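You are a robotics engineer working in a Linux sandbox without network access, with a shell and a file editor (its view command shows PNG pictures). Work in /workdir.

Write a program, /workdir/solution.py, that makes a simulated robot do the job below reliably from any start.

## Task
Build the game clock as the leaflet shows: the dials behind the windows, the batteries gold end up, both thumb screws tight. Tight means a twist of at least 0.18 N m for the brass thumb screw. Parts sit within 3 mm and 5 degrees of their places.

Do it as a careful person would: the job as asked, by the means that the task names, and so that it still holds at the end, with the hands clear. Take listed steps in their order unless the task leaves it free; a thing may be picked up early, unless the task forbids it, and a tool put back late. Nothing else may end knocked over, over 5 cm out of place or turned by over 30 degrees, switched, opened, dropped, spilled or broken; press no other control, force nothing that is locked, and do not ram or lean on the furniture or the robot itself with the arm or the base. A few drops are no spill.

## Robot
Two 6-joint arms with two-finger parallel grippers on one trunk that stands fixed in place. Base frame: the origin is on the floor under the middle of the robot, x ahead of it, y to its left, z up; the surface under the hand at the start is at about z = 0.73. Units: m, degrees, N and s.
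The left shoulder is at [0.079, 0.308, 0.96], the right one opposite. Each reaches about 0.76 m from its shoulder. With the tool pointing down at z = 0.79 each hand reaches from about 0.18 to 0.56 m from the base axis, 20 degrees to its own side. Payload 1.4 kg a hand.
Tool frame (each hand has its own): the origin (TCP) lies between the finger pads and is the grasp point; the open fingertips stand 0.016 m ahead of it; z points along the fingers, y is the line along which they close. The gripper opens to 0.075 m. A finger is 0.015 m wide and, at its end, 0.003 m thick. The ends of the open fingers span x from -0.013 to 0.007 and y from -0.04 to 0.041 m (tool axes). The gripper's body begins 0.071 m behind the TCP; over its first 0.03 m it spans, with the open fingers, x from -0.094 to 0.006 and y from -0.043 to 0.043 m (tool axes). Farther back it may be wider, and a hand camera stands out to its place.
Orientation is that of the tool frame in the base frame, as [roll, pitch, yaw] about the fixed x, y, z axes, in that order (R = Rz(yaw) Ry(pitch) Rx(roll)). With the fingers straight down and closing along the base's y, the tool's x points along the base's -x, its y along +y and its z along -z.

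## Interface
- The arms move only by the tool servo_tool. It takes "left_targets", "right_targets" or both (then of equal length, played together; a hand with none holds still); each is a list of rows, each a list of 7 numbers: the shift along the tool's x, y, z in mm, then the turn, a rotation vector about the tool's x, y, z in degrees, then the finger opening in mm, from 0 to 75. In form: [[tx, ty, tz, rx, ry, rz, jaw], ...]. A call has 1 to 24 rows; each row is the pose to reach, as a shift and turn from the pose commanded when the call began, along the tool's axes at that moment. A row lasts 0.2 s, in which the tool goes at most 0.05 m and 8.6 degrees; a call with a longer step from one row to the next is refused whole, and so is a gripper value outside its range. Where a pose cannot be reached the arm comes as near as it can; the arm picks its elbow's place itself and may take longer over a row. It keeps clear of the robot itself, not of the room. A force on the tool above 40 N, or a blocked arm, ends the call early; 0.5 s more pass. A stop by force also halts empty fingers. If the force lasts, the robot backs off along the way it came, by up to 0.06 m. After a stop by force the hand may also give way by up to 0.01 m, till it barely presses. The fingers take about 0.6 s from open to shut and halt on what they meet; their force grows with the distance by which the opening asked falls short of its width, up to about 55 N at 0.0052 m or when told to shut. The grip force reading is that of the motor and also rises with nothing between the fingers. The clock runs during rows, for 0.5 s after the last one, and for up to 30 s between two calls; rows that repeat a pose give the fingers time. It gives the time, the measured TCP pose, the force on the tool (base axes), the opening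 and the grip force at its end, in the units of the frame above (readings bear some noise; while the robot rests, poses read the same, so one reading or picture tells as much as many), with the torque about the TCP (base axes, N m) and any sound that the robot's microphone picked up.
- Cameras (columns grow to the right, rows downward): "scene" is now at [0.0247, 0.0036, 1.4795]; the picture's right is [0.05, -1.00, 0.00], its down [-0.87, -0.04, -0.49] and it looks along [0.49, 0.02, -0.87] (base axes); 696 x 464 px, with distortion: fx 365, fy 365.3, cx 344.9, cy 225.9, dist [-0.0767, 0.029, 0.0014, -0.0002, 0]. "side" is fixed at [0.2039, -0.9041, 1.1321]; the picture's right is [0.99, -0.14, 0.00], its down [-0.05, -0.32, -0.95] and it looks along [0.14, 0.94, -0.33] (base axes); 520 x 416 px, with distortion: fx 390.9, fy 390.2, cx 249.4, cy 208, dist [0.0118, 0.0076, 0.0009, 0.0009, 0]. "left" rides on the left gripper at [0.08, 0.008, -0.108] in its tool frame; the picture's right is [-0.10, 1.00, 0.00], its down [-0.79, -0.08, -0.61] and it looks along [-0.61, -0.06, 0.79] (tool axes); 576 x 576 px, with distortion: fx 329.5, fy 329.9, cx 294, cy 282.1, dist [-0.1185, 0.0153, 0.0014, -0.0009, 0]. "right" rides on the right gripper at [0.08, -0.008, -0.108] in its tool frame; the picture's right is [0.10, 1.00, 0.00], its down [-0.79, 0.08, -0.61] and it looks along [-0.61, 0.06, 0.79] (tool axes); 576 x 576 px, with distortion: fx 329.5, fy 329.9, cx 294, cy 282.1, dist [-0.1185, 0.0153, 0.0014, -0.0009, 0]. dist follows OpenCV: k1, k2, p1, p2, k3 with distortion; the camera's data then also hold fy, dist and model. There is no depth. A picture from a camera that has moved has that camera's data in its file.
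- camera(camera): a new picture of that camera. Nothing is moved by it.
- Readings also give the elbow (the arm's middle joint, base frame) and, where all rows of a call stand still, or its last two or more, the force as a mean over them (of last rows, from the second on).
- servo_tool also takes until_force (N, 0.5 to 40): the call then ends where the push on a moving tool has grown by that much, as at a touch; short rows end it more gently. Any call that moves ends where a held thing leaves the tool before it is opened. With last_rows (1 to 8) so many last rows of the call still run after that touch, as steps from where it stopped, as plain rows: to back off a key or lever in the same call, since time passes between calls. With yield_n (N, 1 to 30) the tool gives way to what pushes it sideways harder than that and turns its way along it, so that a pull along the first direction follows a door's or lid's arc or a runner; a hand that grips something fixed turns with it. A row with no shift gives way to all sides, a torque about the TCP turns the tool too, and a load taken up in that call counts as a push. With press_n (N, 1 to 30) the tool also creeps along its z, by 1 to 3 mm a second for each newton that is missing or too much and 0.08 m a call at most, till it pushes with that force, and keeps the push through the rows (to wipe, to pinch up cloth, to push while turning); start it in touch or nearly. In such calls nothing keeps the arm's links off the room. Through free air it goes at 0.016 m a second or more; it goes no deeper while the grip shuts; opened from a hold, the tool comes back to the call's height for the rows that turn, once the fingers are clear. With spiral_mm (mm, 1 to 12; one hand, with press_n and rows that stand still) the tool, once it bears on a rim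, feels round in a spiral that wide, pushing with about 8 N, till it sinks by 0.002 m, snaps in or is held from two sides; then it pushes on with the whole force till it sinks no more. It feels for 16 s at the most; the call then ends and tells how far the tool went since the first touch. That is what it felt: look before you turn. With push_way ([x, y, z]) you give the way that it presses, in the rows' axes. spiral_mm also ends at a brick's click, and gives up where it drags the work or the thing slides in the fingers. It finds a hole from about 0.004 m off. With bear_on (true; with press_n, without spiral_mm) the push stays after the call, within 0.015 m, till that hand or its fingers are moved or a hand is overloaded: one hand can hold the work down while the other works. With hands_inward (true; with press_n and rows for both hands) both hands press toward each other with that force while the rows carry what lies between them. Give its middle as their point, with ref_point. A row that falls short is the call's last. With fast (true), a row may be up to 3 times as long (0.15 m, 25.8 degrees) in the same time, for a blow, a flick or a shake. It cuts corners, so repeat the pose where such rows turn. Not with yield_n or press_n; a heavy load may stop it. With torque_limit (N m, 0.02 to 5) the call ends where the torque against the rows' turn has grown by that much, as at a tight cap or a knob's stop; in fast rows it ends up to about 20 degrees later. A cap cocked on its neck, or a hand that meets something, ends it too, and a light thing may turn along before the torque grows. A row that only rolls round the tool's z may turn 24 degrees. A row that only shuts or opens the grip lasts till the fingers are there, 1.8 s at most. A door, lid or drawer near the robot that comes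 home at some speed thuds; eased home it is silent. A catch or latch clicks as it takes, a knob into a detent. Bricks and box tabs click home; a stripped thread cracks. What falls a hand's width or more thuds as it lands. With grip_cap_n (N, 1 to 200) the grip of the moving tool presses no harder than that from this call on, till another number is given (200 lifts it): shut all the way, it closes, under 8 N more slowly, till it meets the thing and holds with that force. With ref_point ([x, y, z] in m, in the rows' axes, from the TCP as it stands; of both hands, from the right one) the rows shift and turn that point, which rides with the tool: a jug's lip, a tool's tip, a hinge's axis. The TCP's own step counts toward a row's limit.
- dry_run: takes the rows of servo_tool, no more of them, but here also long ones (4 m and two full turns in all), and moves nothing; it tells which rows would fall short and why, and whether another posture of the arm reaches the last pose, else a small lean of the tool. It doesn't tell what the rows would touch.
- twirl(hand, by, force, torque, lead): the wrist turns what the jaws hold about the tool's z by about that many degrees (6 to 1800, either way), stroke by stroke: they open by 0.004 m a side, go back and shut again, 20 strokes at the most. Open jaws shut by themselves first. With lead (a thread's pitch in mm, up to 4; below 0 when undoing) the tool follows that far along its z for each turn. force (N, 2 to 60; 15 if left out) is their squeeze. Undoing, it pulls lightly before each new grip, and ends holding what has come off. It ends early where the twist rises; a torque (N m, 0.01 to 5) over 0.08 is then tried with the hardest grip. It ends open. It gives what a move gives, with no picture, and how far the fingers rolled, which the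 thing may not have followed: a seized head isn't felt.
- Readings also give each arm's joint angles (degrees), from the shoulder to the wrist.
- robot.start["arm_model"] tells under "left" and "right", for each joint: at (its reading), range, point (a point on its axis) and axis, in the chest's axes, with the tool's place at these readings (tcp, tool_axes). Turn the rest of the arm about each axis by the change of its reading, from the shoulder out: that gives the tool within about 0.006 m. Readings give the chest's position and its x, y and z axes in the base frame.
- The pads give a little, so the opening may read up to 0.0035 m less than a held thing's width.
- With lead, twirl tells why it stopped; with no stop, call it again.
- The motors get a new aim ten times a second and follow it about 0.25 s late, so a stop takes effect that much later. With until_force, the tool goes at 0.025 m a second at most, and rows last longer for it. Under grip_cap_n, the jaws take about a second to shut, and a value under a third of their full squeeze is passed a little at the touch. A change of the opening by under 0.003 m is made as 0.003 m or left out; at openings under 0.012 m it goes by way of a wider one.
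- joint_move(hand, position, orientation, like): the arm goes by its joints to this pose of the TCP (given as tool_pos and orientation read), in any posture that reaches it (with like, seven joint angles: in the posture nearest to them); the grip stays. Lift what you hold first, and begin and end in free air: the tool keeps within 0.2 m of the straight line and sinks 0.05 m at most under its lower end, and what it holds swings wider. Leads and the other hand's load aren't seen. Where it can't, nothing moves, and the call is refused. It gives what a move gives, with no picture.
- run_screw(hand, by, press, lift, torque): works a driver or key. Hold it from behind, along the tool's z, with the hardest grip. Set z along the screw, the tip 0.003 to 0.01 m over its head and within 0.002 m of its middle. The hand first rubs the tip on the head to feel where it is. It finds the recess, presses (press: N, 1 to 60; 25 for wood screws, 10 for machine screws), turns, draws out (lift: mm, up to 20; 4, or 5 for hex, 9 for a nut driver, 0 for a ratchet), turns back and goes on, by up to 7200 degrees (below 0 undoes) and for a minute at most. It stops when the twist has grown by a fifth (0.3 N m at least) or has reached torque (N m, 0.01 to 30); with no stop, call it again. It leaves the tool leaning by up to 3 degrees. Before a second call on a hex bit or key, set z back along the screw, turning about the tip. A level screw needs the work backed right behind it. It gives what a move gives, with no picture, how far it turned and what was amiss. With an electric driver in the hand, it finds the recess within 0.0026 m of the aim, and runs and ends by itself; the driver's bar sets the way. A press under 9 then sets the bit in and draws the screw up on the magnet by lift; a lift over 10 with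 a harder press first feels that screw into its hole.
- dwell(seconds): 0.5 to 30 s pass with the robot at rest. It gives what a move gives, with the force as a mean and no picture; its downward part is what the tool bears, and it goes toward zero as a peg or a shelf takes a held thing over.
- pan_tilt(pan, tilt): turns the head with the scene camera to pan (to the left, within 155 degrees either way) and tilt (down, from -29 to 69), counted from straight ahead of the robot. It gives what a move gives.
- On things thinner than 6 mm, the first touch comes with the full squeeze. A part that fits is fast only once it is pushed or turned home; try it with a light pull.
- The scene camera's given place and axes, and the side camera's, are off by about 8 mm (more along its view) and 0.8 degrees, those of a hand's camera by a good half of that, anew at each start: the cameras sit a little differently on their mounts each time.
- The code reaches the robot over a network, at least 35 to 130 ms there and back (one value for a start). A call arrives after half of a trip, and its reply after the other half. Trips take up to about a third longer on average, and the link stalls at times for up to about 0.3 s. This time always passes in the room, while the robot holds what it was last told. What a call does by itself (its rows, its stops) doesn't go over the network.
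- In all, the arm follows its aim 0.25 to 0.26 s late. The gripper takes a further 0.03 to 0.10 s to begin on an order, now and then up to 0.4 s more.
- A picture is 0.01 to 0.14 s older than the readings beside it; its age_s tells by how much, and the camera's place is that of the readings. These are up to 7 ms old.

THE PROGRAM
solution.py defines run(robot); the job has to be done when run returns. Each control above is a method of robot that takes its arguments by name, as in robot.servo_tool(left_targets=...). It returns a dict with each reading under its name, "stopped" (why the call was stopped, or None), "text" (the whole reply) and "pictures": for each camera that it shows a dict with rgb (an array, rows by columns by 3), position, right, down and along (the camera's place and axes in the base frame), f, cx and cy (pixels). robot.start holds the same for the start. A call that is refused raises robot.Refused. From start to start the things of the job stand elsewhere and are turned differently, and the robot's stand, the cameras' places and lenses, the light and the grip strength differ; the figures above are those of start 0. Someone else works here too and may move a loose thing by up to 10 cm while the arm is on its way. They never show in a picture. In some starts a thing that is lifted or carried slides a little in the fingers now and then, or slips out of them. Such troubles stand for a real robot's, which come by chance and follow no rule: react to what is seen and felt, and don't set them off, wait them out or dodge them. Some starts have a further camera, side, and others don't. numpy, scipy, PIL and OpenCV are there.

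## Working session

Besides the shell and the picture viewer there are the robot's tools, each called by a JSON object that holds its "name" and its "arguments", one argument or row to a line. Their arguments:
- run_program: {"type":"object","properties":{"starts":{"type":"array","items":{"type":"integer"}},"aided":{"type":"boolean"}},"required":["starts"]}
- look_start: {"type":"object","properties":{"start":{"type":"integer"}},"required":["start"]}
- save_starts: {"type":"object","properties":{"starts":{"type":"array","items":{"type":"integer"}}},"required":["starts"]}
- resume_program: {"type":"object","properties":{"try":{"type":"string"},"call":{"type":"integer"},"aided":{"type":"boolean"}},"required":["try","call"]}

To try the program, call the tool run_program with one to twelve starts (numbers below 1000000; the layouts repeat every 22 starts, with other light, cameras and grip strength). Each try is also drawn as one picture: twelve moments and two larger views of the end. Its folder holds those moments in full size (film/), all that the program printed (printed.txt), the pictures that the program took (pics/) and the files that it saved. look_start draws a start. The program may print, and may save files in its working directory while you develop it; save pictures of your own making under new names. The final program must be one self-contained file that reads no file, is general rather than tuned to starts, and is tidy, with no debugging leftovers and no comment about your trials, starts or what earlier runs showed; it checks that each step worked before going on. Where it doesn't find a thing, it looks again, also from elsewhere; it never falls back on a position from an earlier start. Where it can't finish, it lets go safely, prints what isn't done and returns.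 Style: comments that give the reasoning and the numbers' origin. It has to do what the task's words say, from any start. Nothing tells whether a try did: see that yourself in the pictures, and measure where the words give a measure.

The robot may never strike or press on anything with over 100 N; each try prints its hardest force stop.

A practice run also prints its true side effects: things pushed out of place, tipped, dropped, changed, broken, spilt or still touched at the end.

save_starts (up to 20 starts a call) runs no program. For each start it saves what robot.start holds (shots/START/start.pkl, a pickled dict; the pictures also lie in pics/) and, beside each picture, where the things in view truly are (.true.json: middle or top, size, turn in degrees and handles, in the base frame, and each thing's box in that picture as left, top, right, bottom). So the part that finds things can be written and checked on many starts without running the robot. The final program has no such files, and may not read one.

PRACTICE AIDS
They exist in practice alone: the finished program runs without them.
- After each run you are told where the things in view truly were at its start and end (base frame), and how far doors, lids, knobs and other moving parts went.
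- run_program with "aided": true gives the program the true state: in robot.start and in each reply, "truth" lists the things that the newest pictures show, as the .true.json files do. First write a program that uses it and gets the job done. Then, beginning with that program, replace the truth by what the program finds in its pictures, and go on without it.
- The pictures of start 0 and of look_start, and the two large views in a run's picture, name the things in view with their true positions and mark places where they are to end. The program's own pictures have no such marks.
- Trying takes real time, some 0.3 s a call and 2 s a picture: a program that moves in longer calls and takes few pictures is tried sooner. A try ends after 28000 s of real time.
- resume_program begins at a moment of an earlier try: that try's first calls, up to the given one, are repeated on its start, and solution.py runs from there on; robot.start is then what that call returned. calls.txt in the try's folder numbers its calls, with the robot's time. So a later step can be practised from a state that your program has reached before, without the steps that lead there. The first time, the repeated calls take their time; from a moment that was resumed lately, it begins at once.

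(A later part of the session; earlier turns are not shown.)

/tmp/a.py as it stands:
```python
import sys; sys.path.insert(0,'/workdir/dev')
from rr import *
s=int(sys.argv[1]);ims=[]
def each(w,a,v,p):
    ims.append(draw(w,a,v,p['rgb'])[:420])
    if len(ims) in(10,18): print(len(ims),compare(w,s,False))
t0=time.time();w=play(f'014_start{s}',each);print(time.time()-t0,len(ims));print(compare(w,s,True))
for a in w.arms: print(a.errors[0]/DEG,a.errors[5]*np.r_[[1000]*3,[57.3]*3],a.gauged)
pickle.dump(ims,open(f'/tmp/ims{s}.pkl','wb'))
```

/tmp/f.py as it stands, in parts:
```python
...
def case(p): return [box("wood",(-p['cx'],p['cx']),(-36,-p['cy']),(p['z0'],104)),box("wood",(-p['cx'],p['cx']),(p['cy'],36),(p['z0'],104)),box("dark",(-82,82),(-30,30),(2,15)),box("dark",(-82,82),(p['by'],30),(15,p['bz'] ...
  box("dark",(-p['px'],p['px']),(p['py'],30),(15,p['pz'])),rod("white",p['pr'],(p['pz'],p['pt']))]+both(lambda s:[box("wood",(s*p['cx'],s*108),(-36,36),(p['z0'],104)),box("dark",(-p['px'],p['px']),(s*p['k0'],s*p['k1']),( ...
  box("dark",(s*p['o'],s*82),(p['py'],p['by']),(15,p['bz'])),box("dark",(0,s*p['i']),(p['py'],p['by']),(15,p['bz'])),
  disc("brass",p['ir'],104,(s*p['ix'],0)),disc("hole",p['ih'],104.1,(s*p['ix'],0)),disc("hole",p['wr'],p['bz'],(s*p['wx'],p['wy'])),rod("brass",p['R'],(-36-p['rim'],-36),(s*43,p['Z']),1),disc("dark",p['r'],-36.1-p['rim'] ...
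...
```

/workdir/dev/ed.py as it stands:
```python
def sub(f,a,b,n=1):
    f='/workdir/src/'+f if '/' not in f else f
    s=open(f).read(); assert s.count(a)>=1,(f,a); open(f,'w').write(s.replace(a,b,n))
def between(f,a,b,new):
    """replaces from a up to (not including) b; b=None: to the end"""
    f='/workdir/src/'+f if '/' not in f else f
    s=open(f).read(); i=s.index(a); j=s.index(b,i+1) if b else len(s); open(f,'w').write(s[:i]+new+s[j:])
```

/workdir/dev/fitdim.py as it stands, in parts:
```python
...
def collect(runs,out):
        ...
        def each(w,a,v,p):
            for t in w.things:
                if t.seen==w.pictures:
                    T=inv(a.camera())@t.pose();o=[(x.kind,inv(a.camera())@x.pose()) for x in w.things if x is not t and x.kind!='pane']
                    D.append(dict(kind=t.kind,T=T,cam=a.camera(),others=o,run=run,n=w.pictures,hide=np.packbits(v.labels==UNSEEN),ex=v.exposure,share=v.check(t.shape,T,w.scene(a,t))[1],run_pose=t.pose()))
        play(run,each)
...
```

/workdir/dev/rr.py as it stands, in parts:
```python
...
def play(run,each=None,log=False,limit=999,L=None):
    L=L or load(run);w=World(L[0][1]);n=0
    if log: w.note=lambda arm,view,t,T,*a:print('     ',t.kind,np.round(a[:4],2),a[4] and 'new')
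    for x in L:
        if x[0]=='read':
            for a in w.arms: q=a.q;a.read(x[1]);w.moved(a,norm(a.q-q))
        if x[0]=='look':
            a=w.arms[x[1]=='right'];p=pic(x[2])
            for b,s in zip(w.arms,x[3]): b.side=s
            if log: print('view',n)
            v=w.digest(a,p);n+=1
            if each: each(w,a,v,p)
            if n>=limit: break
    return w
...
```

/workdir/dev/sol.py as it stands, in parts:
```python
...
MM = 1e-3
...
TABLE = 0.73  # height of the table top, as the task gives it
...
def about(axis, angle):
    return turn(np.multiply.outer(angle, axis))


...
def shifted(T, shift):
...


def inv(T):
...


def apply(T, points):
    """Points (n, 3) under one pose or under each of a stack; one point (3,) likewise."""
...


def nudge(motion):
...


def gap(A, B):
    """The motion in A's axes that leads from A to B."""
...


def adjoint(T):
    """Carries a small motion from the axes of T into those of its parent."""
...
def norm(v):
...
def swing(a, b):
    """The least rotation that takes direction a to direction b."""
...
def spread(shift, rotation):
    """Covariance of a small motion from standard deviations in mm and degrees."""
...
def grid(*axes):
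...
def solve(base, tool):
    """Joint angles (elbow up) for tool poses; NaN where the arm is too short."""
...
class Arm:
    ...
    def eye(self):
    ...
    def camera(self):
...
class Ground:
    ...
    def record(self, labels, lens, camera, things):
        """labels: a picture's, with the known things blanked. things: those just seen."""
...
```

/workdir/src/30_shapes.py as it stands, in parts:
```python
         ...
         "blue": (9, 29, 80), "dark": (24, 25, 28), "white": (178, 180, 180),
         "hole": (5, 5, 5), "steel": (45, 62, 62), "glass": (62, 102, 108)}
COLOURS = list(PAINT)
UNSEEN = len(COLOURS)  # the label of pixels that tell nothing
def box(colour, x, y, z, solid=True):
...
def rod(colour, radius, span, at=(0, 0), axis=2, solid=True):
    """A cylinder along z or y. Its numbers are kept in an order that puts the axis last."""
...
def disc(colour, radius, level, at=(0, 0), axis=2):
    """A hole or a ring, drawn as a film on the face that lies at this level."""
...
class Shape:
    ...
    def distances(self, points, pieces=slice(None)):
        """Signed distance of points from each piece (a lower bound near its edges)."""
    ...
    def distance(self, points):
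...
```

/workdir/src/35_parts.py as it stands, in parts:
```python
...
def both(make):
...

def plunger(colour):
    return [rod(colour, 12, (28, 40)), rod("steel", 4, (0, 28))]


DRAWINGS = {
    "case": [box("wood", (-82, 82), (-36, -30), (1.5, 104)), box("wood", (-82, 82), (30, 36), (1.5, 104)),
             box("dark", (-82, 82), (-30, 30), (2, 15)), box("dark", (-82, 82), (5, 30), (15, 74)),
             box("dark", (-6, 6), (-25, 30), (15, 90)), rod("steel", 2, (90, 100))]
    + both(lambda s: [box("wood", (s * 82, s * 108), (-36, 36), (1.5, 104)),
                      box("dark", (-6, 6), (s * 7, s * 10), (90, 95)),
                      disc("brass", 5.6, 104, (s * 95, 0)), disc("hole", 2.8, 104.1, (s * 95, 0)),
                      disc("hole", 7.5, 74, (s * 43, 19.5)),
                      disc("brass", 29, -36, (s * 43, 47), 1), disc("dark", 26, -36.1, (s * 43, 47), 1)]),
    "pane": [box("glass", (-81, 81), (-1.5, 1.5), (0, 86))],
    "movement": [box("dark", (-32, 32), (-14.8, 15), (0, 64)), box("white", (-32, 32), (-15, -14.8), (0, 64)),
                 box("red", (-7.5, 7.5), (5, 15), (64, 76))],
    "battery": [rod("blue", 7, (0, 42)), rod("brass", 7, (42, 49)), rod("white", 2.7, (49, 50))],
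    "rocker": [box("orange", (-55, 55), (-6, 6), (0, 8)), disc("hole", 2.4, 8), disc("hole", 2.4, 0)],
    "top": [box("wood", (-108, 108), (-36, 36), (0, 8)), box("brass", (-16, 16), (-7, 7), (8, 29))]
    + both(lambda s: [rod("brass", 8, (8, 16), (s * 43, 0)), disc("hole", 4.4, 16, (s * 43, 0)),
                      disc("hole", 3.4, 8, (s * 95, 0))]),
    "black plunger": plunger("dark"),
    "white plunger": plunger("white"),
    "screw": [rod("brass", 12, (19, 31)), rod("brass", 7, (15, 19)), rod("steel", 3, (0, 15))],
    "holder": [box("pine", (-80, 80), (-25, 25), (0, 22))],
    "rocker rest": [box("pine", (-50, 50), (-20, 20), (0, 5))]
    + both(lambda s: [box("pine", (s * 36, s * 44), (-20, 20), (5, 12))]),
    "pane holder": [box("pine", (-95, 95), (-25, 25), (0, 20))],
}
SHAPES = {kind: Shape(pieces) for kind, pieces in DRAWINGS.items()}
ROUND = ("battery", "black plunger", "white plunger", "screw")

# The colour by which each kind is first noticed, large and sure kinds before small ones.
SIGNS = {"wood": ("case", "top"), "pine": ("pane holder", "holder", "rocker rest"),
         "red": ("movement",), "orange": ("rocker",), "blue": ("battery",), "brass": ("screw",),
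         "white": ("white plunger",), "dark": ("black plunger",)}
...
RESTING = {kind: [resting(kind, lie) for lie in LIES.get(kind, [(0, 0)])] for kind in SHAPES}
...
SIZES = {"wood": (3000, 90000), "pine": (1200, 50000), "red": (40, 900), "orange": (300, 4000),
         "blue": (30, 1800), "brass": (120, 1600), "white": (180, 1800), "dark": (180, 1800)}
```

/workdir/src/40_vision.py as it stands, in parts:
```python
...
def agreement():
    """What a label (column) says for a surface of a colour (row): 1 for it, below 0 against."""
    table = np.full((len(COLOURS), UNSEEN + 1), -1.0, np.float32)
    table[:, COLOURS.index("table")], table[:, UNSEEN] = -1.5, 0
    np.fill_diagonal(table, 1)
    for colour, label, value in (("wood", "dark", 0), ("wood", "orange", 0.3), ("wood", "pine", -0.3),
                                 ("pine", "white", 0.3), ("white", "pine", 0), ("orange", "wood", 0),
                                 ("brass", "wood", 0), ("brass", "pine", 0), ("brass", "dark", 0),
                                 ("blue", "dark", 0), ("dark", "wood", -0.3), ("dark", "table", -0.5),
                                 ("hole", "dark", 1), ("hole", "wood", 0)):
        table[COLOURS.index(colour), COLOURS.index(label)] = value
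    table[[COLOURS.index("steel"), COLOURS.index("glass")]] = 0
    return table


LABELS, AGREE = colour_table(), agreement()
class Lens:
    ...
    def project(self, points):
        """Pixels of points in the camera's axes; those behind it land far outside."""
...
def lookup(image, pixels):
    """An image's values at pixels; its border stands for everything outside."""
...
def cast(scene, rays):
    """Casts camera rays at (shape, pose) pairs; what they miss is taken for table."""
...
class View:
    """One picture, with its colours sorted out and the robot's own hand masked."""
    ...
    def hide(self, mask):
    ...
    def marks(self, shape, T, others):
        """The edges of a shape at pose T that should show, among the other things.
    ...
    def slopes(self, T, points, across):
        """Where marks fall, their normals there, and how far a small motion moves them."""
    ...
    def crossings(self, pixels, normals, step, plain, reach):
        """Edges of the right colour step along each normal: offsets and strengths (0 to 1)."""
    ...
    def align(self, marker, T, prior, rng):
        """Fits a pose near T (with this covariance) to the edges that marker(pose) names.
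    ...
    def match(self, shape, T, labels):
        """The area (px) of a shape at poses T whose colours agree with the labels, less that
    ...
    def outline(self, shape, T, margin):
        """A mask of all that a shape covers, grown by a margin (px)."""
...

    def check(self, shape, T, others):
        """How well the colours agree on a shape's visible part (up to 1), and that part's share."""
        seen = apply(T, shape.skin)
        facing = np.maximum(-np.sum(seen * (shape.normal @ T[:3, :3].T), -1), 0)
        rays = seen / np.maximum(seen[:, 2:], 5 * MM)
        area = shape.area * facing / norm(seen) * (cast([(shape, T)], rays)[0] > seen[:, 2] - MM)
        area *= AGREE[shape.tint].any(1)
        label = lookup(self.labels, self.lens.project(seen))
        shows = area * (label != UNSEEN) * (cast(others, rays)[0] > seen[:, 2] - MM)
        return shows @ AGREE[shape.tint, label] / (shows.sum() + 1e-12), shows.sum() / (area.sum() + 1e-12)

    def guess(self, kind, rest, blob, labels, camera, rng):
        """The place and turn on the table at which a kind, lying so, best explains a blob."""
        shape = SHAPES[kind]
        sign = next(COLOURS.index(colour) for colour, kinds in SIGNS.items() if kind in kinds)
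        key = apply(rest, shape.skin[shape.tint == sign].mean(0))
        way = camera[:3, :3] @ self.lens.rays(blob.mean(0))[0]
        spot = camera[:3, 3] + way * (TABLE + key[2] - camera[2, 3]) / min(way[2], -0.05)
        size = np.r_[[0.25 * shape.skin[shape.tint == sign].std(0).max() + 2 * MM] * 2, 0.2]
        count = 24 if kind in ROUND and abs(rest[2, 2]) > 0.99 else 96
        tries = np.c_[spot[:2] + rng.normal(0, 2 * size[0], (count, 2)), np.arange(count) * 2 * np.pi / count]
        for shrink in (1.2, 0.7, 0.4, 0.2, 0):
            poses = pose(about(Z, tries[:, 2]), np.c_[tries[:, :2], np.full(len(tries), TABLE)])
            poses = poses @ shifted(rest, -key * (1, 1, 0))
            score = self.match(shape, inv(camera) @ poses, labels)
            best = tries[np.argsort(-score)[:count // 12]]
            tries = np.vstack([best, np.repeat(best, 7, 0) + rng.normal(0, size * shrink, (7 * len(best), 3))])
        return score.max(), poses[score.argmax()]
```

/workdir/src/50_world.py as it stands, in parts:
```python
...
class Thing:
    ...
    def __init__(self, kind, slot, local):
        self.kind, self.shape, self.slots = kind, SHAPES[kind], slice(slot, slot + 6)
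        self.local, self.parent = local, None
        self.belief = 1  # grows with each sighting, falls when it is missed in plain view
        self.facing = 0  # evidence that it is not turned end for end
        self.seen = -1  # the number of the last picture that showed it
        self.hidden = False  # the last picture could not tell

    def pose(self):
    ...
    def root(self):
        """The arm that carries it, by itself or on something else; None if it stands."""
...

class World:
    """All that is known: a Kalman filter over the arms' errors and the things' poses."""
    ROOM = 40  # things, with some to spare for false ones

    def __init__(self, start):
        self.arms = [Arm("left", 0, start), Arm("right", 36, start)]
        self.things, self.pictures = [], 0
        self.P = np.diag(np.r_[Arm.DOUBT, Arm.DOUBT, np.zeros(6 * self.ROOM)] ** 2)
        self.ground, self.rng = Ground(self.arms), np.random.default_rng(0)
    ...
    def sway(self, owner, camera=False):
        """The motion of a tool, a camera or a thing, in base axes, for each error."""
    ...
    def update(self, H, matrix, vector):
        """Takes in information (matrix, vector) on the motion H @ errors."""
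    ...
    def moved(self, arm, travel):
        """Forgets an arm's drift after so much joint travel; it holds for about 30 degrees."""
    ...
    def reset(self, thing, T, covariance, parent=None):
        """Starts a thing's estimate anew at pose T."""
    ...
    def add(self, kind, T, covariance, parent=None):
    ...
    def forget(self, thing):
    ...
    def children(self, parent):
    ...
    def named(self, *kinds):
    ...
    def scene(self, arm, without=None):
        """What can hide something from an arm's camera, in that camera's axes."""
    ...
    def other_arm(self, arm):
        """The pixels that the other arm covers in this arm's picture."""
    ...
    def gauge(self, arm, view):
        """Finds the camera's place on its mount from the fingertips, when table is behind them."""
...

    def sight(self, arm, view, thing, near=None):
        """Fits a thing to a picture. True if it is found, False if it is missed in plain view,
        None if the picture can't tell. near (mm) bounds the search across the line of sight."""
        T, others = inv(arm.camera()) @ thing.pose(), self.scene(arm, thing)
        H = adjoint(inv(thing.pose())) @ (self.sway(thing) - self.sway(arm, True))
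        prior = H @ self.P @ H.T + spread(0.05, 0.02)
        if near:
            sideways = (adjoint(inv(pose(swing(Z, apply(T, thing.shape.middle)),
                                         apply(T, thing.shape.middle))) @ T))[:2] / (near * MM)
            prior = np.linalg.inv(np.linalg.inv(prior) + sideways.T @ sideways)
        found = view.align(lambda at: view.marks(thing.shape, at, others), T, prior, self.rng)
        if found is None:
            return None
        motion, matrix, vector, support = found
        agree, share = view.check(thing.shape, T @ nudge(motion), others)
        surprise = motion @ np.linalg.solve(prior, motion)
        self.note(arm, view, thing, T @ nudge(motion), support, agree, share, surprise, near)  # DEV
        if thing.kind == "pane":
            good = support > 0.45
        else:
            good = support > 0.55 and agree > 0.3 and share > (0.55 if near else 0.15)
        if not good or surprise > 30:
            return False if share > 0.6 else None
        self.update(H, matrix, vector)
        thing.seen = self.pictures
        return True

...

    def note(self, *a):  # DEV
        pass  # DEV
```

View /workdir/v/a.png

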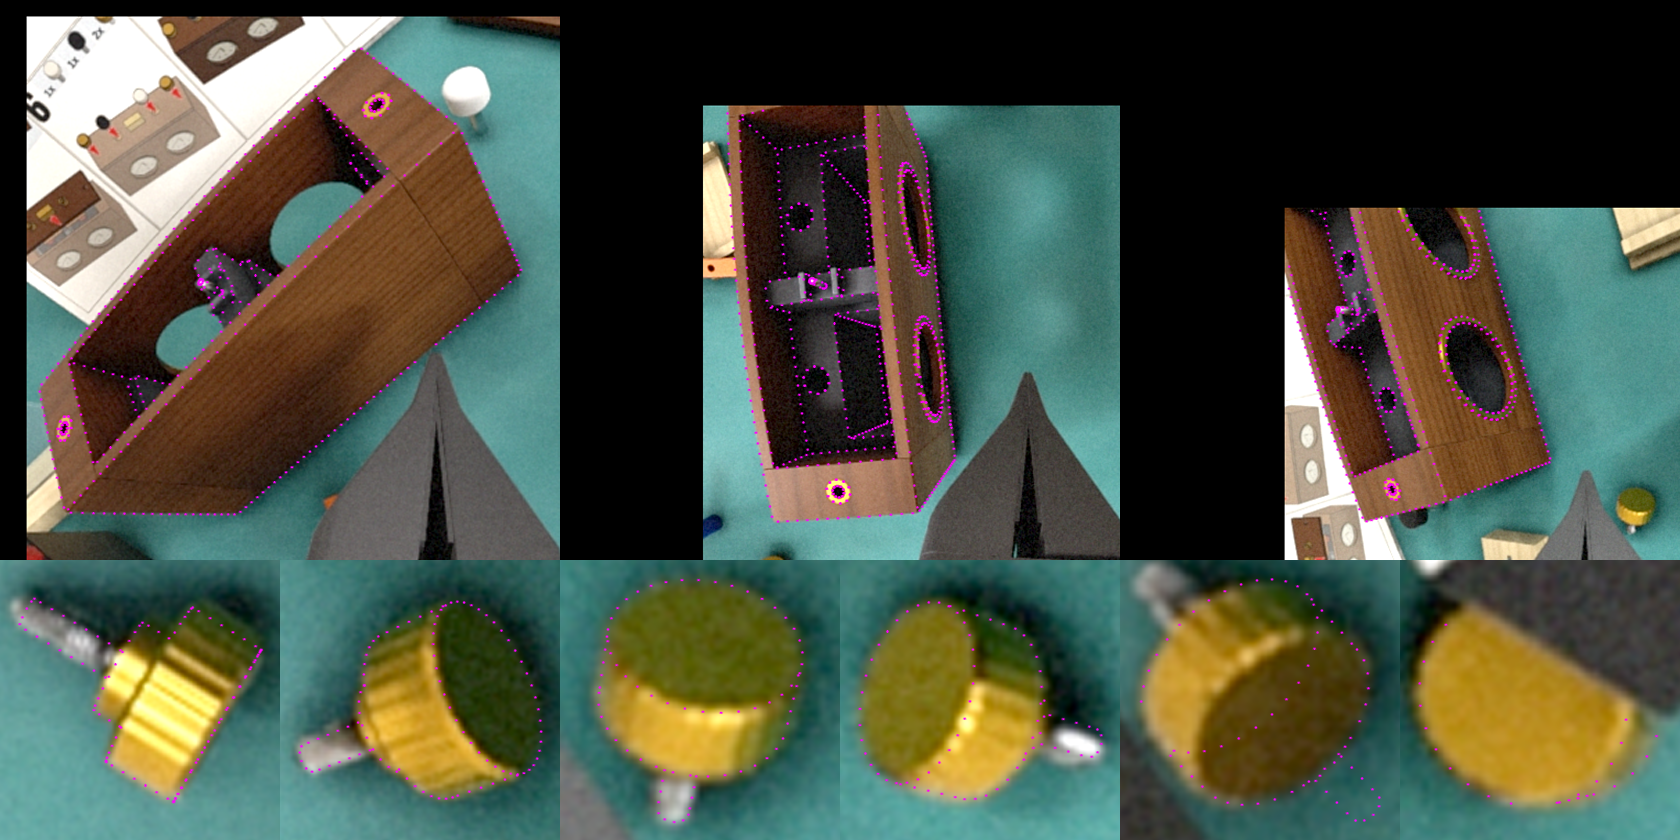

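```bash
cd /workdir/dev; python - <<'E'
from ed import *
sub('30_shapes.py','"hole": (5, 5, 5), "steel": (45, 62, 62), "glass": (62, 102, 108)}','"hole": (5, 5, 5), "steel": (45, 62, 62), "thread": (140, 140, 135), "slot": (95, 80, 60),\n         "glass": (62, 102, 108)}')
between('35_parts.py','def plunger','SHAPES =','''def plunger(colour):
    return [rod(colour, 11.9, (28, 40)), rod("steel", 3.7, (0, 28))]


DRAWINGS = {
    "case": [box("wood", (-82, 82), (-36, -30), (2, 104)), box("wood", (-82, 82), (30, 36), (2, 104)),
             box("dark", (-82, 82), (-30, 30), (2.5, 16)), box("dark", (-82, 82), (5.5, 30), (16, 74)),
             box("dark", (-10.4, 10.4), (-26, 5.5), (16, 74)), box("dark", (-6, 6), (-26, 30), (74, 92)),
             rod("steel", 1.7, (92, 102))]
    + both(lambda s: [box("wood", (s * 82, s * 108), (-36, 36), (2, 104)),
                      box("dark", (s * 75.6, s * 82), (-26, 5.5), (16, 74)),
                      box("dark", (-6, 6), (s * 7, s * 9.3), (92, 96.5)),
                      disc("brass", 5.7, 104, (s * 95, 0)), disc("hole", 2.7, 104.1, (s * 95, 0)),
                      disc("hole", 7.3, 74, (s * 43, 19.3)),
                      rod("brass", 30.5, (-37, -36), (s * 43, 49), 1), disc("dark", 26.8, -37, (s * 43, 49), 1)]),
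    "pane": [box("glass", (-81, 81), (-1.5, 1.5), (0, 86))],
    "movement": [box("dark", (-32, 32), (-14.6, 14.8), (0, 64)),
                 box("white", (-32, 32), (-14.8, -14.6), (0, 64)), box("red", (-6.9, 6.9), (5, 14.8), (64, 76))],
    "battery": [rod("blue", 6.8, (0, 34.7)), rod("brass", 6.8, (34.7, 48.7)), rod("white", 2.6, (48.7, 50))],
    "rocker": [box("orange", (-55, 55), (-6.1, 6.1), (0, 8)), disc("hole", 2.2, 8), disc("hole", 2.2, 0)],
    "top": [box("wood", (-108, 108), (-36, 36), (6, 12.4)), box("brass", (-16, 16), (-6.5, 6.5), (12.4, 29)),
            box("wood", (-70, 70), (-10, 10), (0, 6))]
    + both(lambda s: [rod("brass", 8.1, (12.4, 20.7), (s * 43, 0)), disc("hole", 4, 20.7, (s * 43, 0)),
                      disc("hole", 3.6, 12.4, (s * 95, 0))]),
    "black plunger": plunger("dark"),
    "white plunger": plunger("white"),
    "screw": [rod("brass", 11.8, (21, 31)), rod("brass", 6.7, (16, 21)), rod("thread", 2.4, (0, 16))],
    "holder": [box("pine", (-80, 80), (-25, 25), (0, 22))],
    "rocker rest": [box("pine", (-50, 50), (-20, 20), (0, 2))]
    + both(lambda s: [box("pine", (s * 36, s * 44), (-20, 20), (2, 12))]),
    "pane holder": [box("pine", (-95, 95), (-25, 25), (0, 20)),
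                    box("slot", (-82, 82), (-2, 2), (19.9, 20.1), solid=False)],
}
''')
sub('40_vision.py','''("hole", "dark", 1), ("hole", "wood", 0)):''','''("hole", "dark", 1), ("hole", "wood", 0), ("thread", "white", 2),
                                 ("thread", "dark", 1), ("thread", "pine", 1), ("thread", "brass", 0)):''')
sub('40_vision.py','''    table[[COLOURS.index("steel"), COLOURS.index("glass")]] = 0''','''    table[[COLOURS.index(colour) for colour in ("steel", "glass", "slot")]] = 0''')
between('40_vision.py','    def check(self','    def guess(','''    def check(self, shape, T, others):
        """Compares the picture's colours with a shape at pose T.

        Returns how well they agree on its visible part (up to 1), how much of its main colour
        lies unexplained just outside it (as a share of that part), and that part's share.
        """
        pixels = self.lens.project(apply(T, shape.body))
        low, high = np.clip([pixels.min(0), pixels.max(0)], -0.3 * self.lens.size, 1.3 * self.lens.size)
        step = max((high - low).max() / 44, 0.7)
        ticks = [np.arange(a - 5 * step, b + 5 * step, step) for a, b in zip(low, high)]
        pixels = grid(*ticks)
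        rays, label = self.lens.rays(pixels), lookup(self.labels, pixels)
        (depth, colour, _), behind = cast([(shape, T)], rays), cast(others, rays)[0]
        covers = (depth < 9).reshape(len(ticks[0]), -1).astype(np.uint8)
        shows = (depth < behind + MM) & (depth < 9) & (label != UNSEEN)
        telling = shows & AGREE[colour].any(1)
        if not telling.any():
            return 0, 0, shows.sum() / (covers.sum() + 1)
        fringe = (cv2.dilate(covers, np.ones((11, 11))) > cv2.dilate(covers, np.ones((3, 3)))).ravel()
        spill = fringe & (behind >= 9) & (label == shape.colour[0])
        return AGREE[colour, label][telling].mean(), spill.sum() / telling.sum(), shows.sum() / covers.sum()

''')
between('40_vision.py','    def guess(',None,'''    def guess(self, kind, rest, blob, labels, camera, rng):
        """The places and turns on the table at which a kind, lying so, best explains a blob:
        (score, pose) of the best, and of the best that is turned clearly otherwise."""
        shape = SHAPES[kind]
        sign = next(COLOURS.index(colour) for colour, kinds in SIGNS.items() if kind in kinds)
        key = apply(rest, shape.skin[shape.tint == sign].mean(0))
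        way = camera[:3, :3] @ self.lens.rays(blob.mean(0))[0]
        spot = camera[:3, 3] + way * (TABLE + key[2] - camera[2, 3]) / min(way[2], -0.05)
        size = np.r_[[0.25 * shape.skin[shape.tint == sign].std(0).max() + MM] * 2, 0.2]
        # Each eighth of a turn has its own search, so that no direction is lost early.
        sectors = 1 if kind in ROUND and abs(rest[2, 2]) > 0.99 else 8
        best = np.c_[np.tile(spot[:2], (sectors, 1)), np.arange(sectors) * np.pi / 4]
        for shrink in (1.8, 1.2, 0.7, 0.4, 0.2):
            tries = best[:, None] + rng.normal(0, size * shrink, (len(best), 14, 3)) * (np.arange(14) > 0)[:, None]
            poses = pose(about(Z, tries[..., 2]), tries * (1, 1, 0) + TABLE * Z) @ shifted(rest, -key * (1, 1, 0))
            score = self.match(shape, inv(camera) @ poses, labels)
            pick = np.arange(len(best)), score.argmax(1)
            best, poses, score = tries[pick], poses[pick], score[pick]
            if shrink == 1.2:
                best = best[np.argsort(-score)[:4]]
        first = score.argmax()
        period = 1 if kind in ROUND + ("movement",) else 2
        turned = np.flatnonzero(np.cos(period * (best[:, 2] - best[first, 2])) < 0.8)
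        return [(score[i], poses[i]) for i in [first, *turned[np.argsort(-score[turned])[:1]]]]
''')
between('50_world.py','    def sight(','    def note(','''    def trial(self, arm, view, shape, T, prior, others):
        """Fits a shape near pose T (base frame) to a picture. None if the picture can't tell."""
        T = inv(arm.camera()) @ T
        found = view.align(lambda at: view.marks(shape, at, others), T, prior, self.rng)
        if found is None:
            return None
        fit = Fit(*found, *view.check(shape, T @ nudge(found[0]), others))
        fit.pose = arm.camera() @ T @ nudge(fit.motion)
        fit.score = fit.support - 2 * max(fit.spill - 0.02, 0) - max(0.7 - fit.agree, 0) * (shape is not SHAPES["pane"])
        fit.score -= max(fit.motion @ np.linalg.solve(prior, fit.motion) - 20, 0) / 40
        return fit

    def relation(self, arm, thing):
        """The motion of a thing against an arm's camera, in its own axes, for each error."""
        return adjoint(inv(thing.pose())) @ (self.sway(thing) - self.sway(arm, True))

    def sight(self, arm, view, thing, extra=0):
        H = self.relation(arm, thing)
        others = self.scene(arm, thing)
        fit = self.trial(arm, view, thing.shape, thing.pose(), H @ self.P @ H.T + spread(0.05, 0.02) + extra, others)
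        self.note(arm, view, thing.kind, fit, "old")  # DEV
        return fit

    def accept(self, arm, thing, fit):
        """Takes in a fit's edges; the estimate may have moved since the fit was begun."""
        now = gap(thing.pose(), fit.pose)
        self.update(self.relation(arm, thing), fit.matrix, fit.vector + fit.matrix @ (now - fit.motion))
        thing.seen, thing.belief = self.pictures, min(thing.belief + 1, 4)

    def turn_over(self, arm, view, case):
        """The case fits its outline either way round; its windows and wells tell which is right."""
        T, others, flip = inv(arm.camera()) @ case.pose(), self.scene(arm, case), pose(about(Z, np.pi))
        for sign, F in ((1, np.eye(4)), (-1, flip)):
            points, across, step, plain = view.marks(case.shape, T @ F, others)
            own = case.shape.distances(apply(flip, points)).min(1) > MM
            own |= np.abs(case.shape.distances(apply(flip, points))).min(1) > MM
            own |= (np.abs(points[:, 2] - 74 * MM) < MM) | (np.abs(points[:, 1] + 37 * MM) < 0.5 * MM)
            if own.any():
                pixels, normals, _ = view.slopes(T @ F, points[own], across[own])
                strength = view.crossings(pixels, normals, step[own], plain[own], 1.5)[1].max(1)
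                case.facing += sign * np.sum(strength - 0.25) / 20
        if case.facing < 0:
            A = adjoint(flip)
            case.local, case.facing = case.local @ flip, -case.facing
            self.P[case.slots] = A @ self.P[case.slots]
            self.P[:, case.slots] = self.P[:, case.slots] @ A.T

    def slacks(self, kind, T):
        """The doubts about a new thing's pose, each with its handicap. It lies flat on the
        table, or else it leans or stands on another thing that it touches."""
        tilt = 2 if kind == "screw" else 0.3 if kind in ROUND else 0.1
        yield 0, spread((30, 30, 0.15 + tilt / 5), (tilt, tilt, 10))
        points = apply(T, SHAPES[kind].body)
        if kind in ROUND + ("rocker",) and any(
                t.shape.distance(apply(inv(t.pose()), points)).min() < 3 * MM
                for t in self.children(None) if t.kind != kind and t.shape.radius > 0.05):
            yield 0.12, spread((30, 30, 6), (12, 12, 10))

    def unexplained(self, arm, view, margin=3):
        """A picture's labels without the things that are known to be there."""
        labels = view.labels.copy()
        for thing in self.things:
            if thing.kind != "pane" and (thing.seen == self.pictures or thing.root() or thing.hidden):
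                labels[view.outline(thing.shape, inv(arm.camera()) @ thing.pose(), margin)] = UNSEEN
        return labels

    def blobs(self, arm, labels, colour):
        """The pixels of each patch of a colour that has a part's size and stands on the table."""
        mask = cv2.morphologyEx((labels == COLOURS.index(colour)).astype(np.uint8), cv2.MORPH_OPEN, np.ones((2, 2)))
        count, blobs, boxes, _ = cv2.connectedComponentsWithStats(mask)
        for i in 1 + np.argsort(-boxes[1:count, 4])[:10]:
            left, top, width, height, area = boxes[i]
            window = np.s_[max(top - 6, 0):top + height + 6, max(left - 6, 0):left + width + 6]
            inside = (blobs[window] == i).astype(np.uint8)
            rim = labels[window][cv2.dilate(inside, np.ones((11, 11))) > cv2.dilate(inside, np.ones((5, 5)))]
            # Pictures of the parts on the leaflet have white all round; a tab has its movement.
            ground = np.isin(rim, [COLOURS.index(c) for c in ("table", "dark")[:1 + (colour == "red")]])
            blob = np.argwhere(inside)[:, ::-1] + (window[1].start, window[0].start)
            way = arm.camera()[:3, :3] @ arm.lens.rays(blob.mean(0))[0]
            depth = (TABLE + 0.03 - arm.camera()[2, 3]) / min(way[2], -1e-3)
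            size = area * (depth / arm.lens.f[0] / MM) ** 2
            if area >= 14 and ground.mean() > 0.12 and depth * norm(way) < 0.75 and \\
                    SIZES[colour][0] < size < SIZES[colour][1]:
                yield blob

    def discover(self, arm, view, colour, doubtful):
        """Tries the kinds that this colour stands for on each blob that nothing explains.

        doubtful: the fits of known things that were only fair; a new guess has to beat them.
        """
        labels = self.unexplained(arm, view)
        for blob in self.blobs(arm, labels, colour):
            if np.mean(lookup(labels, blob) == UNSEEN) > 0.5:
                continue
            # The usual way of lying comes first, unless another fits clearly better.
            guesses = sorted(((score * (0.85 if n else 1), T, kind, n)
                              for kind in SIGNS[colour] for n, rest in enumerate(RESTING[kind])
                              for score, T in view.guess(kind, rest, blob, labels, arm.camera(), self.rng)),
                             key=lambda guess: -guess[0])
            best = None
            for score, T, kind, lie in guesses[:4]:
                if score < max(0.3 * len(blob), 0.7 * guesses[0][0]):
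                    break
                shape = SHAPES[kind]
                rivals = [t for t in self.children(None) if t.seen < self.pictures and t.kind in SIGNS[colour]
                          and norm(t.middle() - apply(T, shape.middle)) < 0.025 + 0.3 * shape.radius]
                others = [(t.shape, inv(arm.camera()) @ t.pose()) for t in self.things
                          if t.kind != "pane" and t not in rivals and t.parent not in rivals]
                for handicap, slack in self.slacks(kind, T):
                    fit = self.trial(arm, view, shape, T, self.pinned(arm, shape, T, slack), others)
                    self.note(arm, view, kind, fit, f"new{lie} {handicap}")  # DEV
                    if fit and fit.share > (0.8 if colour == "pine" else 0.55) and not self.collides(shape, fit.pose):
                        fit.score -= handicap + 0.08 * (lie > 0)
                        if best is None or fit.score > best[0].score:
                            best = fit, kind, T, slack, rivals
            if best and best[0].score > max([GOOD] + [doubtful[t].score + 0.05 for t in best[4] if t in doubtful]):
                thing = self.admit(arm, *best)
                labels[view.outline(thing.shape, inv(arm.camera()) @ thing.pose(), 3)] = UNSEEN

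    def pinned(self, arm, shape, T, slack):
        """The doubt about a guess, in its own axes: its blob fixes it across the line of sight."""
        middle, slots = apply(T, shape.middle), np.s_[arm.slots, arm.slots]
        A, H = adjoint(inv(T) @ pose(p=middle)), adjoint(inv(T)) @ arm.sway(True)
        sideways = adjoint(inv(pose(swing(Z, middle - arm.camera()[:3, 3]), middle)) @ T)[:2]
        sideways /= 2 * MM + 0.04 * shape.radius
        return np.linalg.inv(np.linalg.inv(A @ slack @ A.T + H @ self.P[slots] @ H.T) + sideways.T @ sideways)

    def collides(self, shape, T):
        inner = apply(T, shape.skin - shape.normal * 3 * MM)
        return any(np.mean(t.shape.distance(apply(inv(t.pose()), inner)) < 0) > 0.15
                   for t in self.things if t.seen == self.pictures)

    def admit(self, arm, fit, kind, T, slack, rivals):
        """Takes in a new sighting. If that kind is missed near by, it is the same thing, moved."""
        gone = [t for t in self.children(None) if t.seen < self.pictures and t.kind == kind and
                (kind in UNIQUE or not t.hidden) and norm(t.middle() - apply(T, SHAPES[kind].middle)) < 0.13]
        thing = next((t for t in rivals + gone if t.kind == kind), None)
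        if thing is None:
            if len(self.things) > self.ROOM - 3:
                self.forget(min(self.children(None), key=lambda t: t.belief))
            thing = self.add(kind, T, slack)
            if kind == "pane holder":
                # The pane stands 15 mm deep in the slot, which leaves it a little play.
                self.add("pane", shifted(T, 5 * MM * Z), spread((0.6, 0.6, 0.1), (0.8, 0.8, 0.2)), thing)
        else:
            backward = T[:3, 0] @ thing.pose()[:3, 0] < 0
            self.reset(thing, T, slack)
        self.accept(arm, thing, fit)
        if thing in rivals + gone and backward and kind in UNIQUE:
            self.flip(thing)
        for rival in rivals:
            if rival is not thing:
                self.forget(rival)
        return thing

    def flip(self, thing):
        """Turns a thing's estimate end for end."""
        A = adjoint(HALF_TURN)
        thing.local = thing.local @ HALF_TURN
        self.P[thing.slots] = A @ self.P[thing.slots]
        self.P[:, thing.slots] = self.P[:, thing.slots] @ A.T

    def digest(self, arm, picture):
        """Takes in a picture of an arm's camera, made where the arm now stands."""
        self.pictures += 1
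        view = View(picture, arm.lens, arm.exposure)
        arm.exposure = view.exposure
        self.gauge(arm, view)
        view.hide(arm.mask(arm.width, 3 if arm.gauged else 18) | self.other_arm(arm))
        doubtful = {}
        for thing in sorted(self.things, key=lambda t: (t.kind == "pane", -t.shape.radius)):
            fit = self.sight(arm, view, thing)
            thing.hidden = fit is None or fit.share < 0.5
            if fit and fit.share > 0.15 and fit.score > SURE:
                self.accept(arm, thing, fit)
            elif fit:
                doubtful[thing] = fit
        for colour in SIGNS:
            self.discover(arm, view, colour, doubtful)
        for thing, fit in doubtful.items():
            if thing in self.things and thing.seen < self.pictures:
                if fit.share > 0.3 and fit.score > GOOD:
                    self.accept(arm, thing, fit)
                elif fit.share > 0.6 and fit.agree < 0.2 and thing.kind != "pane":
                    thing.belief -= 2
        for thing in self.named("case"):
            if thing.seen == self.pictures and not self.children(thing):
                self.turn_over(arm, view, thing)
        for thing in self.children(None):
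            if thing.belief <= 0 and not (thing.kind == "case" and self.children(thing)):
                self.forget(thing)
        self.ground.record(self.unexplained(arm, view, 5), arm.lens, arm.camera(),
                           [t for t in self.children(None) if t.seen == self.pictures])
        return view

''')
between('50_world.py','        T, others, flip = inv','    def slacks','''        others = self.scene(arm, case)
        for sign, turned in ((1, np.eye(4)), (-1, HALF_TURN)):
            T = inv(arm.camera()) @ case.pose() @ turned
            points, across, step, plain = view.marks(case.shape, T, others)
            x, y, z = points.T / MM
            # The windows' rims, and the wells and the edge of the block that they are in.
            own = (y < -36.5) | (np.abs(z - 74) < 0.5) & (y > 5) & (y < 28) & (np.abs(x) > 12)
            if own.any():
                pixels, normals, _ = view.slopes(T, points[own], across[own])
                strength = view.crossings(pixels, normals, step[own], plain[own], 1.5)[1].max(1)
                case.facing += sign * np.sum(strength - 0.25) / 20
        if case.facing < 0:
            case.facing *= -1
            self.flip(case)

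''')
sub('50_world.py','class World:','''class Fit:
    """A shape fitted to a picture; see View.align and View.check."""

    def __init__(self, *results):
        self.motion, self.matrix, self.vector, self.support, self.agree, self.spill, self.share = results
        self.pose = self.score = None


# Scores of fits, which run up to 1: one that needs no second thought, and one that will do.
SURE, GOOD = 0.8, 0.6
UNIQUE = ("case", "top", "pane holder")
HALF_TURN = pose(about(Z, np.pi))


class World:''')
sub('50_world.py','self.belief = 1  #','self.belief = 0  #')
sub('rr.py',"w.note=lambda arm,view,t,T,*a:print('     ',t.kind,np.round(a[:4],2),a[4] and 'new')","w.note=lambda arm,view,k,f,tag:f and print('     %s %s sc %.2f sup %.2f ag %.2f sp %.2f sh %.2f'%(k,tag,f.score,f.support,f.agree,f.spill,f.share))")
sub('fitdim.py'.join(['./','']),'w.scene(a,t))[1]','w.scene(a,t))[2]')
E
cd ..; python build.py; cd dev;  python /tmp/a.py 4 & python /tmp/a.py 7 > /tmp/o7; wait; cat /tmp/o7
```

```text
10 ['MISS battery [0.56 0.1 ]', 'black plunger [  0.6 -11.3  -0. ] yaw 0.0 tilt 0.1 b1', 'case [-0.9 -7.9  1.1] yaw -1.4 tilt 0.0 b2', 'holder [-8.5 -3.7  0.1] yaw -1.4 tilt 0.0 b4', 'holder [ 5.8 -3.3  0.1] yaw -1.4 tilt 0.0 b4', 'movement [-3.7 -9.9 -0.1] yaw -1.9 tilt 0.0 b3', 'pane [ 6.2 -7.2 -0.1] yaw -1.6 tilt -0.6 b1', 'screw [ 4.9 -6.9 -0.6] yaw 0.0 tilt -1.0 b3', 'screw [ -6.2 -10.9  -0.2] yaw 0.0 tilt -2.5 b4', 'pane holder [ 5.5 -7.5 -0. ] yaw -1.6 tilt 0.0 b4', 'top [-8.1 -8.9 -0.5] yaw -1.4 tilt 0.0 b4', 'white plunger [-7.6 -5.5 -0.6] yaw 0.0 tilt 0.1 b4']
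18 ['battery [ 5.2 -3.1 -0. ] yaw 0.0 tilt 0.1 b4', 'battery [ 0.6 -8.2 -0. ] yaw 0.0 tilt 0.1 b1', 'black plunger [  3.  -10.5  -0.5] yaw 0.0 tilt 0.0 b4', 'case [-0.1 -7.5  1.4] yaw -1.5 tilt 0.2 b4', 'holder [-7.8 -3.5  0.1] yaw -1.4 tilt 0.0 b4', 'holder [ 7.  -2.9  0.1] yaw -1.6 tilt 0.1 b4', 'movement [ -2.9 -10.1  -0.2] yaw -1.9 tilt 0.0 b4', 'pane [ 7.9 -7.5 -0. ] yaw -1.7 tilt -0.7 b2', 'screw [ 4.3 -5.5 -0.8] yaw 0.0 tilt -0.8 b4', 'screw [ -5.4 -10.8  -0.4] yaw 0.0 tilt -2.9 b4', 'pane holder [ 6.9 -8.2  0. ] yaw -1.7 tilt 0.0 b4', 'top [-7.7 -8.4 -0.3] yaw -1.5 tilt 0.1 b4', 'white plunger [-6.9 -5.7 -0.9] yaw 0.0 tilt 0.2 b4']
17.577672719955444 39
   battery [ 3.3 -2.5  0.2] yaw 0.0 tilt 0.4 b4
   battery [-2.1 -8.8  0.1] yaw 0.0 tilt 0.1 b4
   black plunger [  3.3 -11.6  -0.1] yaw 0.0 tilt 0.1 b4
   case [-2.1 -7.4  1.1] yaw -1.6 tilt 0.0 b4
   holder [-10.4  -3.5   0.4] yaw -1.5 tilt 0.0 b4
   holder [ 5.  -3.5  0.3] yaw -1.5 tilt 0.1 b4
   movement [ 0.7 -3.5 -0.3] yaw -1.5 tilt 0.1 b4
   movement [ -5.4 -10.5  -0.2] yaw -1.9 tilt 0.1 b4
   pane [ 20.5 -12.4  -0.1] yaw -11.2 tilt -0.4 b4
   rocker rest [-2.8 -4.6  0.5] yaw -1.4 tilt 0.1 b4
   rocker [-2.3 -2.4 -0.2] yaw -2.0 tilt 0.1 b4
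   screw [ 2.3 -5.5 -0.6] yaw 0.0 tilt 0.8 b4
   screw [ -8.9 -10.   -0.1] yaw 0.0 tilt -1.7 b4
   pane holder [ 20.4 -12.4   0.2] yaw -11.6 tilt 0.0 b4
   top [-10.6  -8.8  -0.1] yaw -1.6 tilt 0.1 b4
   white plunger [-9.9 -6.3 -1.5] yaw 0.0 tilt 0.2 b4
[]
[-1.6  -0.34 -0.13 -0.99  0.66 -1.57] [ 1.02 -2.93 -6.47  0.31  0.08  0.23] [0.0, 0.0]
[-1.63  0.22  0.17  2.32  1.76 -1.05] [ 3.65 -2.07 -2.07  0.04  0.1  -0.04] [0.0, 0.0]
10 ['MISS battery [0.5 0.2]', 'MISS battery [ 0.33 -0.21]', 'MISS black plunger [0.25 0.25]', 'MISS case [ 0.5  -0.07]', 'MISS holder [ 0.31 -0.38]', 'MISS holder [0.31 0.22]', 'MISS movement [0.5  0.14]', 'MISS movement [ 0.42 -0.49]', 'MISS pane [0.6  0.17]', 'MISS rocker rest [0.37 0.03]', 'MISS rocker [ 0.38 -0.02]', 'screw [ 18.9 -17.7  -0.5] yaw 0.0 tilt -1.0 b1', 'MISS screw [ 0.37 -0.26]', 'MISS pane holder [0.6  0.17]', 'MISS top [ 0.56 -0.34]', 'MISS white plunger [ 0.55 -0.23]', 'FALSE holder [0.34 0.21 0.74] b3', 'FALSE rocker rest [0.34 0.06 0.74] b1', 'FALSE holder [ 0.31 -0.42  0.74] b2', 'FALSE movement [ 0.42 -0.54  0.77] b1', 'FALSE battery [0.53 0.19 0.76] b1']
18 ['MISS battery [0.5 0.2]', 'MISS battery [ 0.33 -0.21]', 'MISS black plunger [0.25 0.25]', 'MISS case [ 0.5  -0.07]', 'MISS holder [ 0.31 -0.38]', 'MISS holder [0.31 0.22]', 'MISS movement [0.5  0.14]', 'MISS movement [ 0.42 -0.49]', 'MISS pane [0.6  0.17]', 'MISS rocker rest [0.37 0.03]', 'MISS rocker [ 0.38 -0.02]', 'screw [-10.8 -23.5  -0.5] yaw 0.0 tilt -0.4 b3', 'MISS screw [ 0.37 -0.26]', 'MISS pane holder [0.6  0.17]', 'MISS top [ 0.56 -0.34]', 'MISS white plunger [ 0.55 -0.23]', 'FALSE holder [0.25 0.25 0.74] b2', 'FALSE battery [0.43 0.22 0.75] b2', 'FALSE white plunger [ 0.54 -0.27  0.75] b3', 'FALSE top [ 0.55 -0.39  0.74] b1', 'FALSE battery [ 0.33 -0.25  0.76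] b1', 'FALSE screw [ 0.38 -0.31  0.74] b1']
21.206594944000244 36
   holder [-15.6 -21.1  -0. ] yaw -0.3 tilt 0.0 b4
   pane [ -6.  -27.3   0.1] yaw 0.7 tilt -0.1 b1
   pane holder [ -5.2 -27.    0.1] yaw 0.4 tilt 0.1 b3
['MISS battery [0.5 0.2]', 'MISS battery [ 0.33 -0.21]', 'MISS black plunger [0.25 0.25]', 'MISS case [ 0.5  -0.07]', 'MISS holder [ 0.31 -0.38]', 'MISS movement [0.5  0.14]', 'MISS movement [ 0.42 -0.49]', 'MISS rocker rest [0.37 0.03]', 'MISS rocker [ 0.38 -0.02]', 'MISS screw [0.3  0.05]', 'MISS screw [ 0.37 -0.26]', 'MISS top [ 0.56 -0.34]', 'MISS white plunger [ 0.55 -0.23]', 'FALSE screw [0.24 0.05 0.74] b1', 'FALSE top [ 0.52 -0.35  0.74] b1']
[-1.54 -3.28  0.41  3.6   3.01 -0.37] [  2.15 -36.68   1.92  -0.95  -0.32  -0.58] []
[ 0.74 -1.74 -1.92  1.91 -0.88 -1.53] [ -5.92 -37.54 -14.63   1.4    1.86   0.88] []Traceback (most recent call last):
  File "<stdin>", line 316, in <module>
  File "/workdir/dev/ed.py", line 3, in sub
    s=open(f).read(); assert s.count(a)>=1,(f,a); open(f,'w').write(s.replace(a,b,n))
      ~~~~^^^
FileNotFoundError: [Errno 2] No such file or directory: '/workdir/src/rr.py'
```

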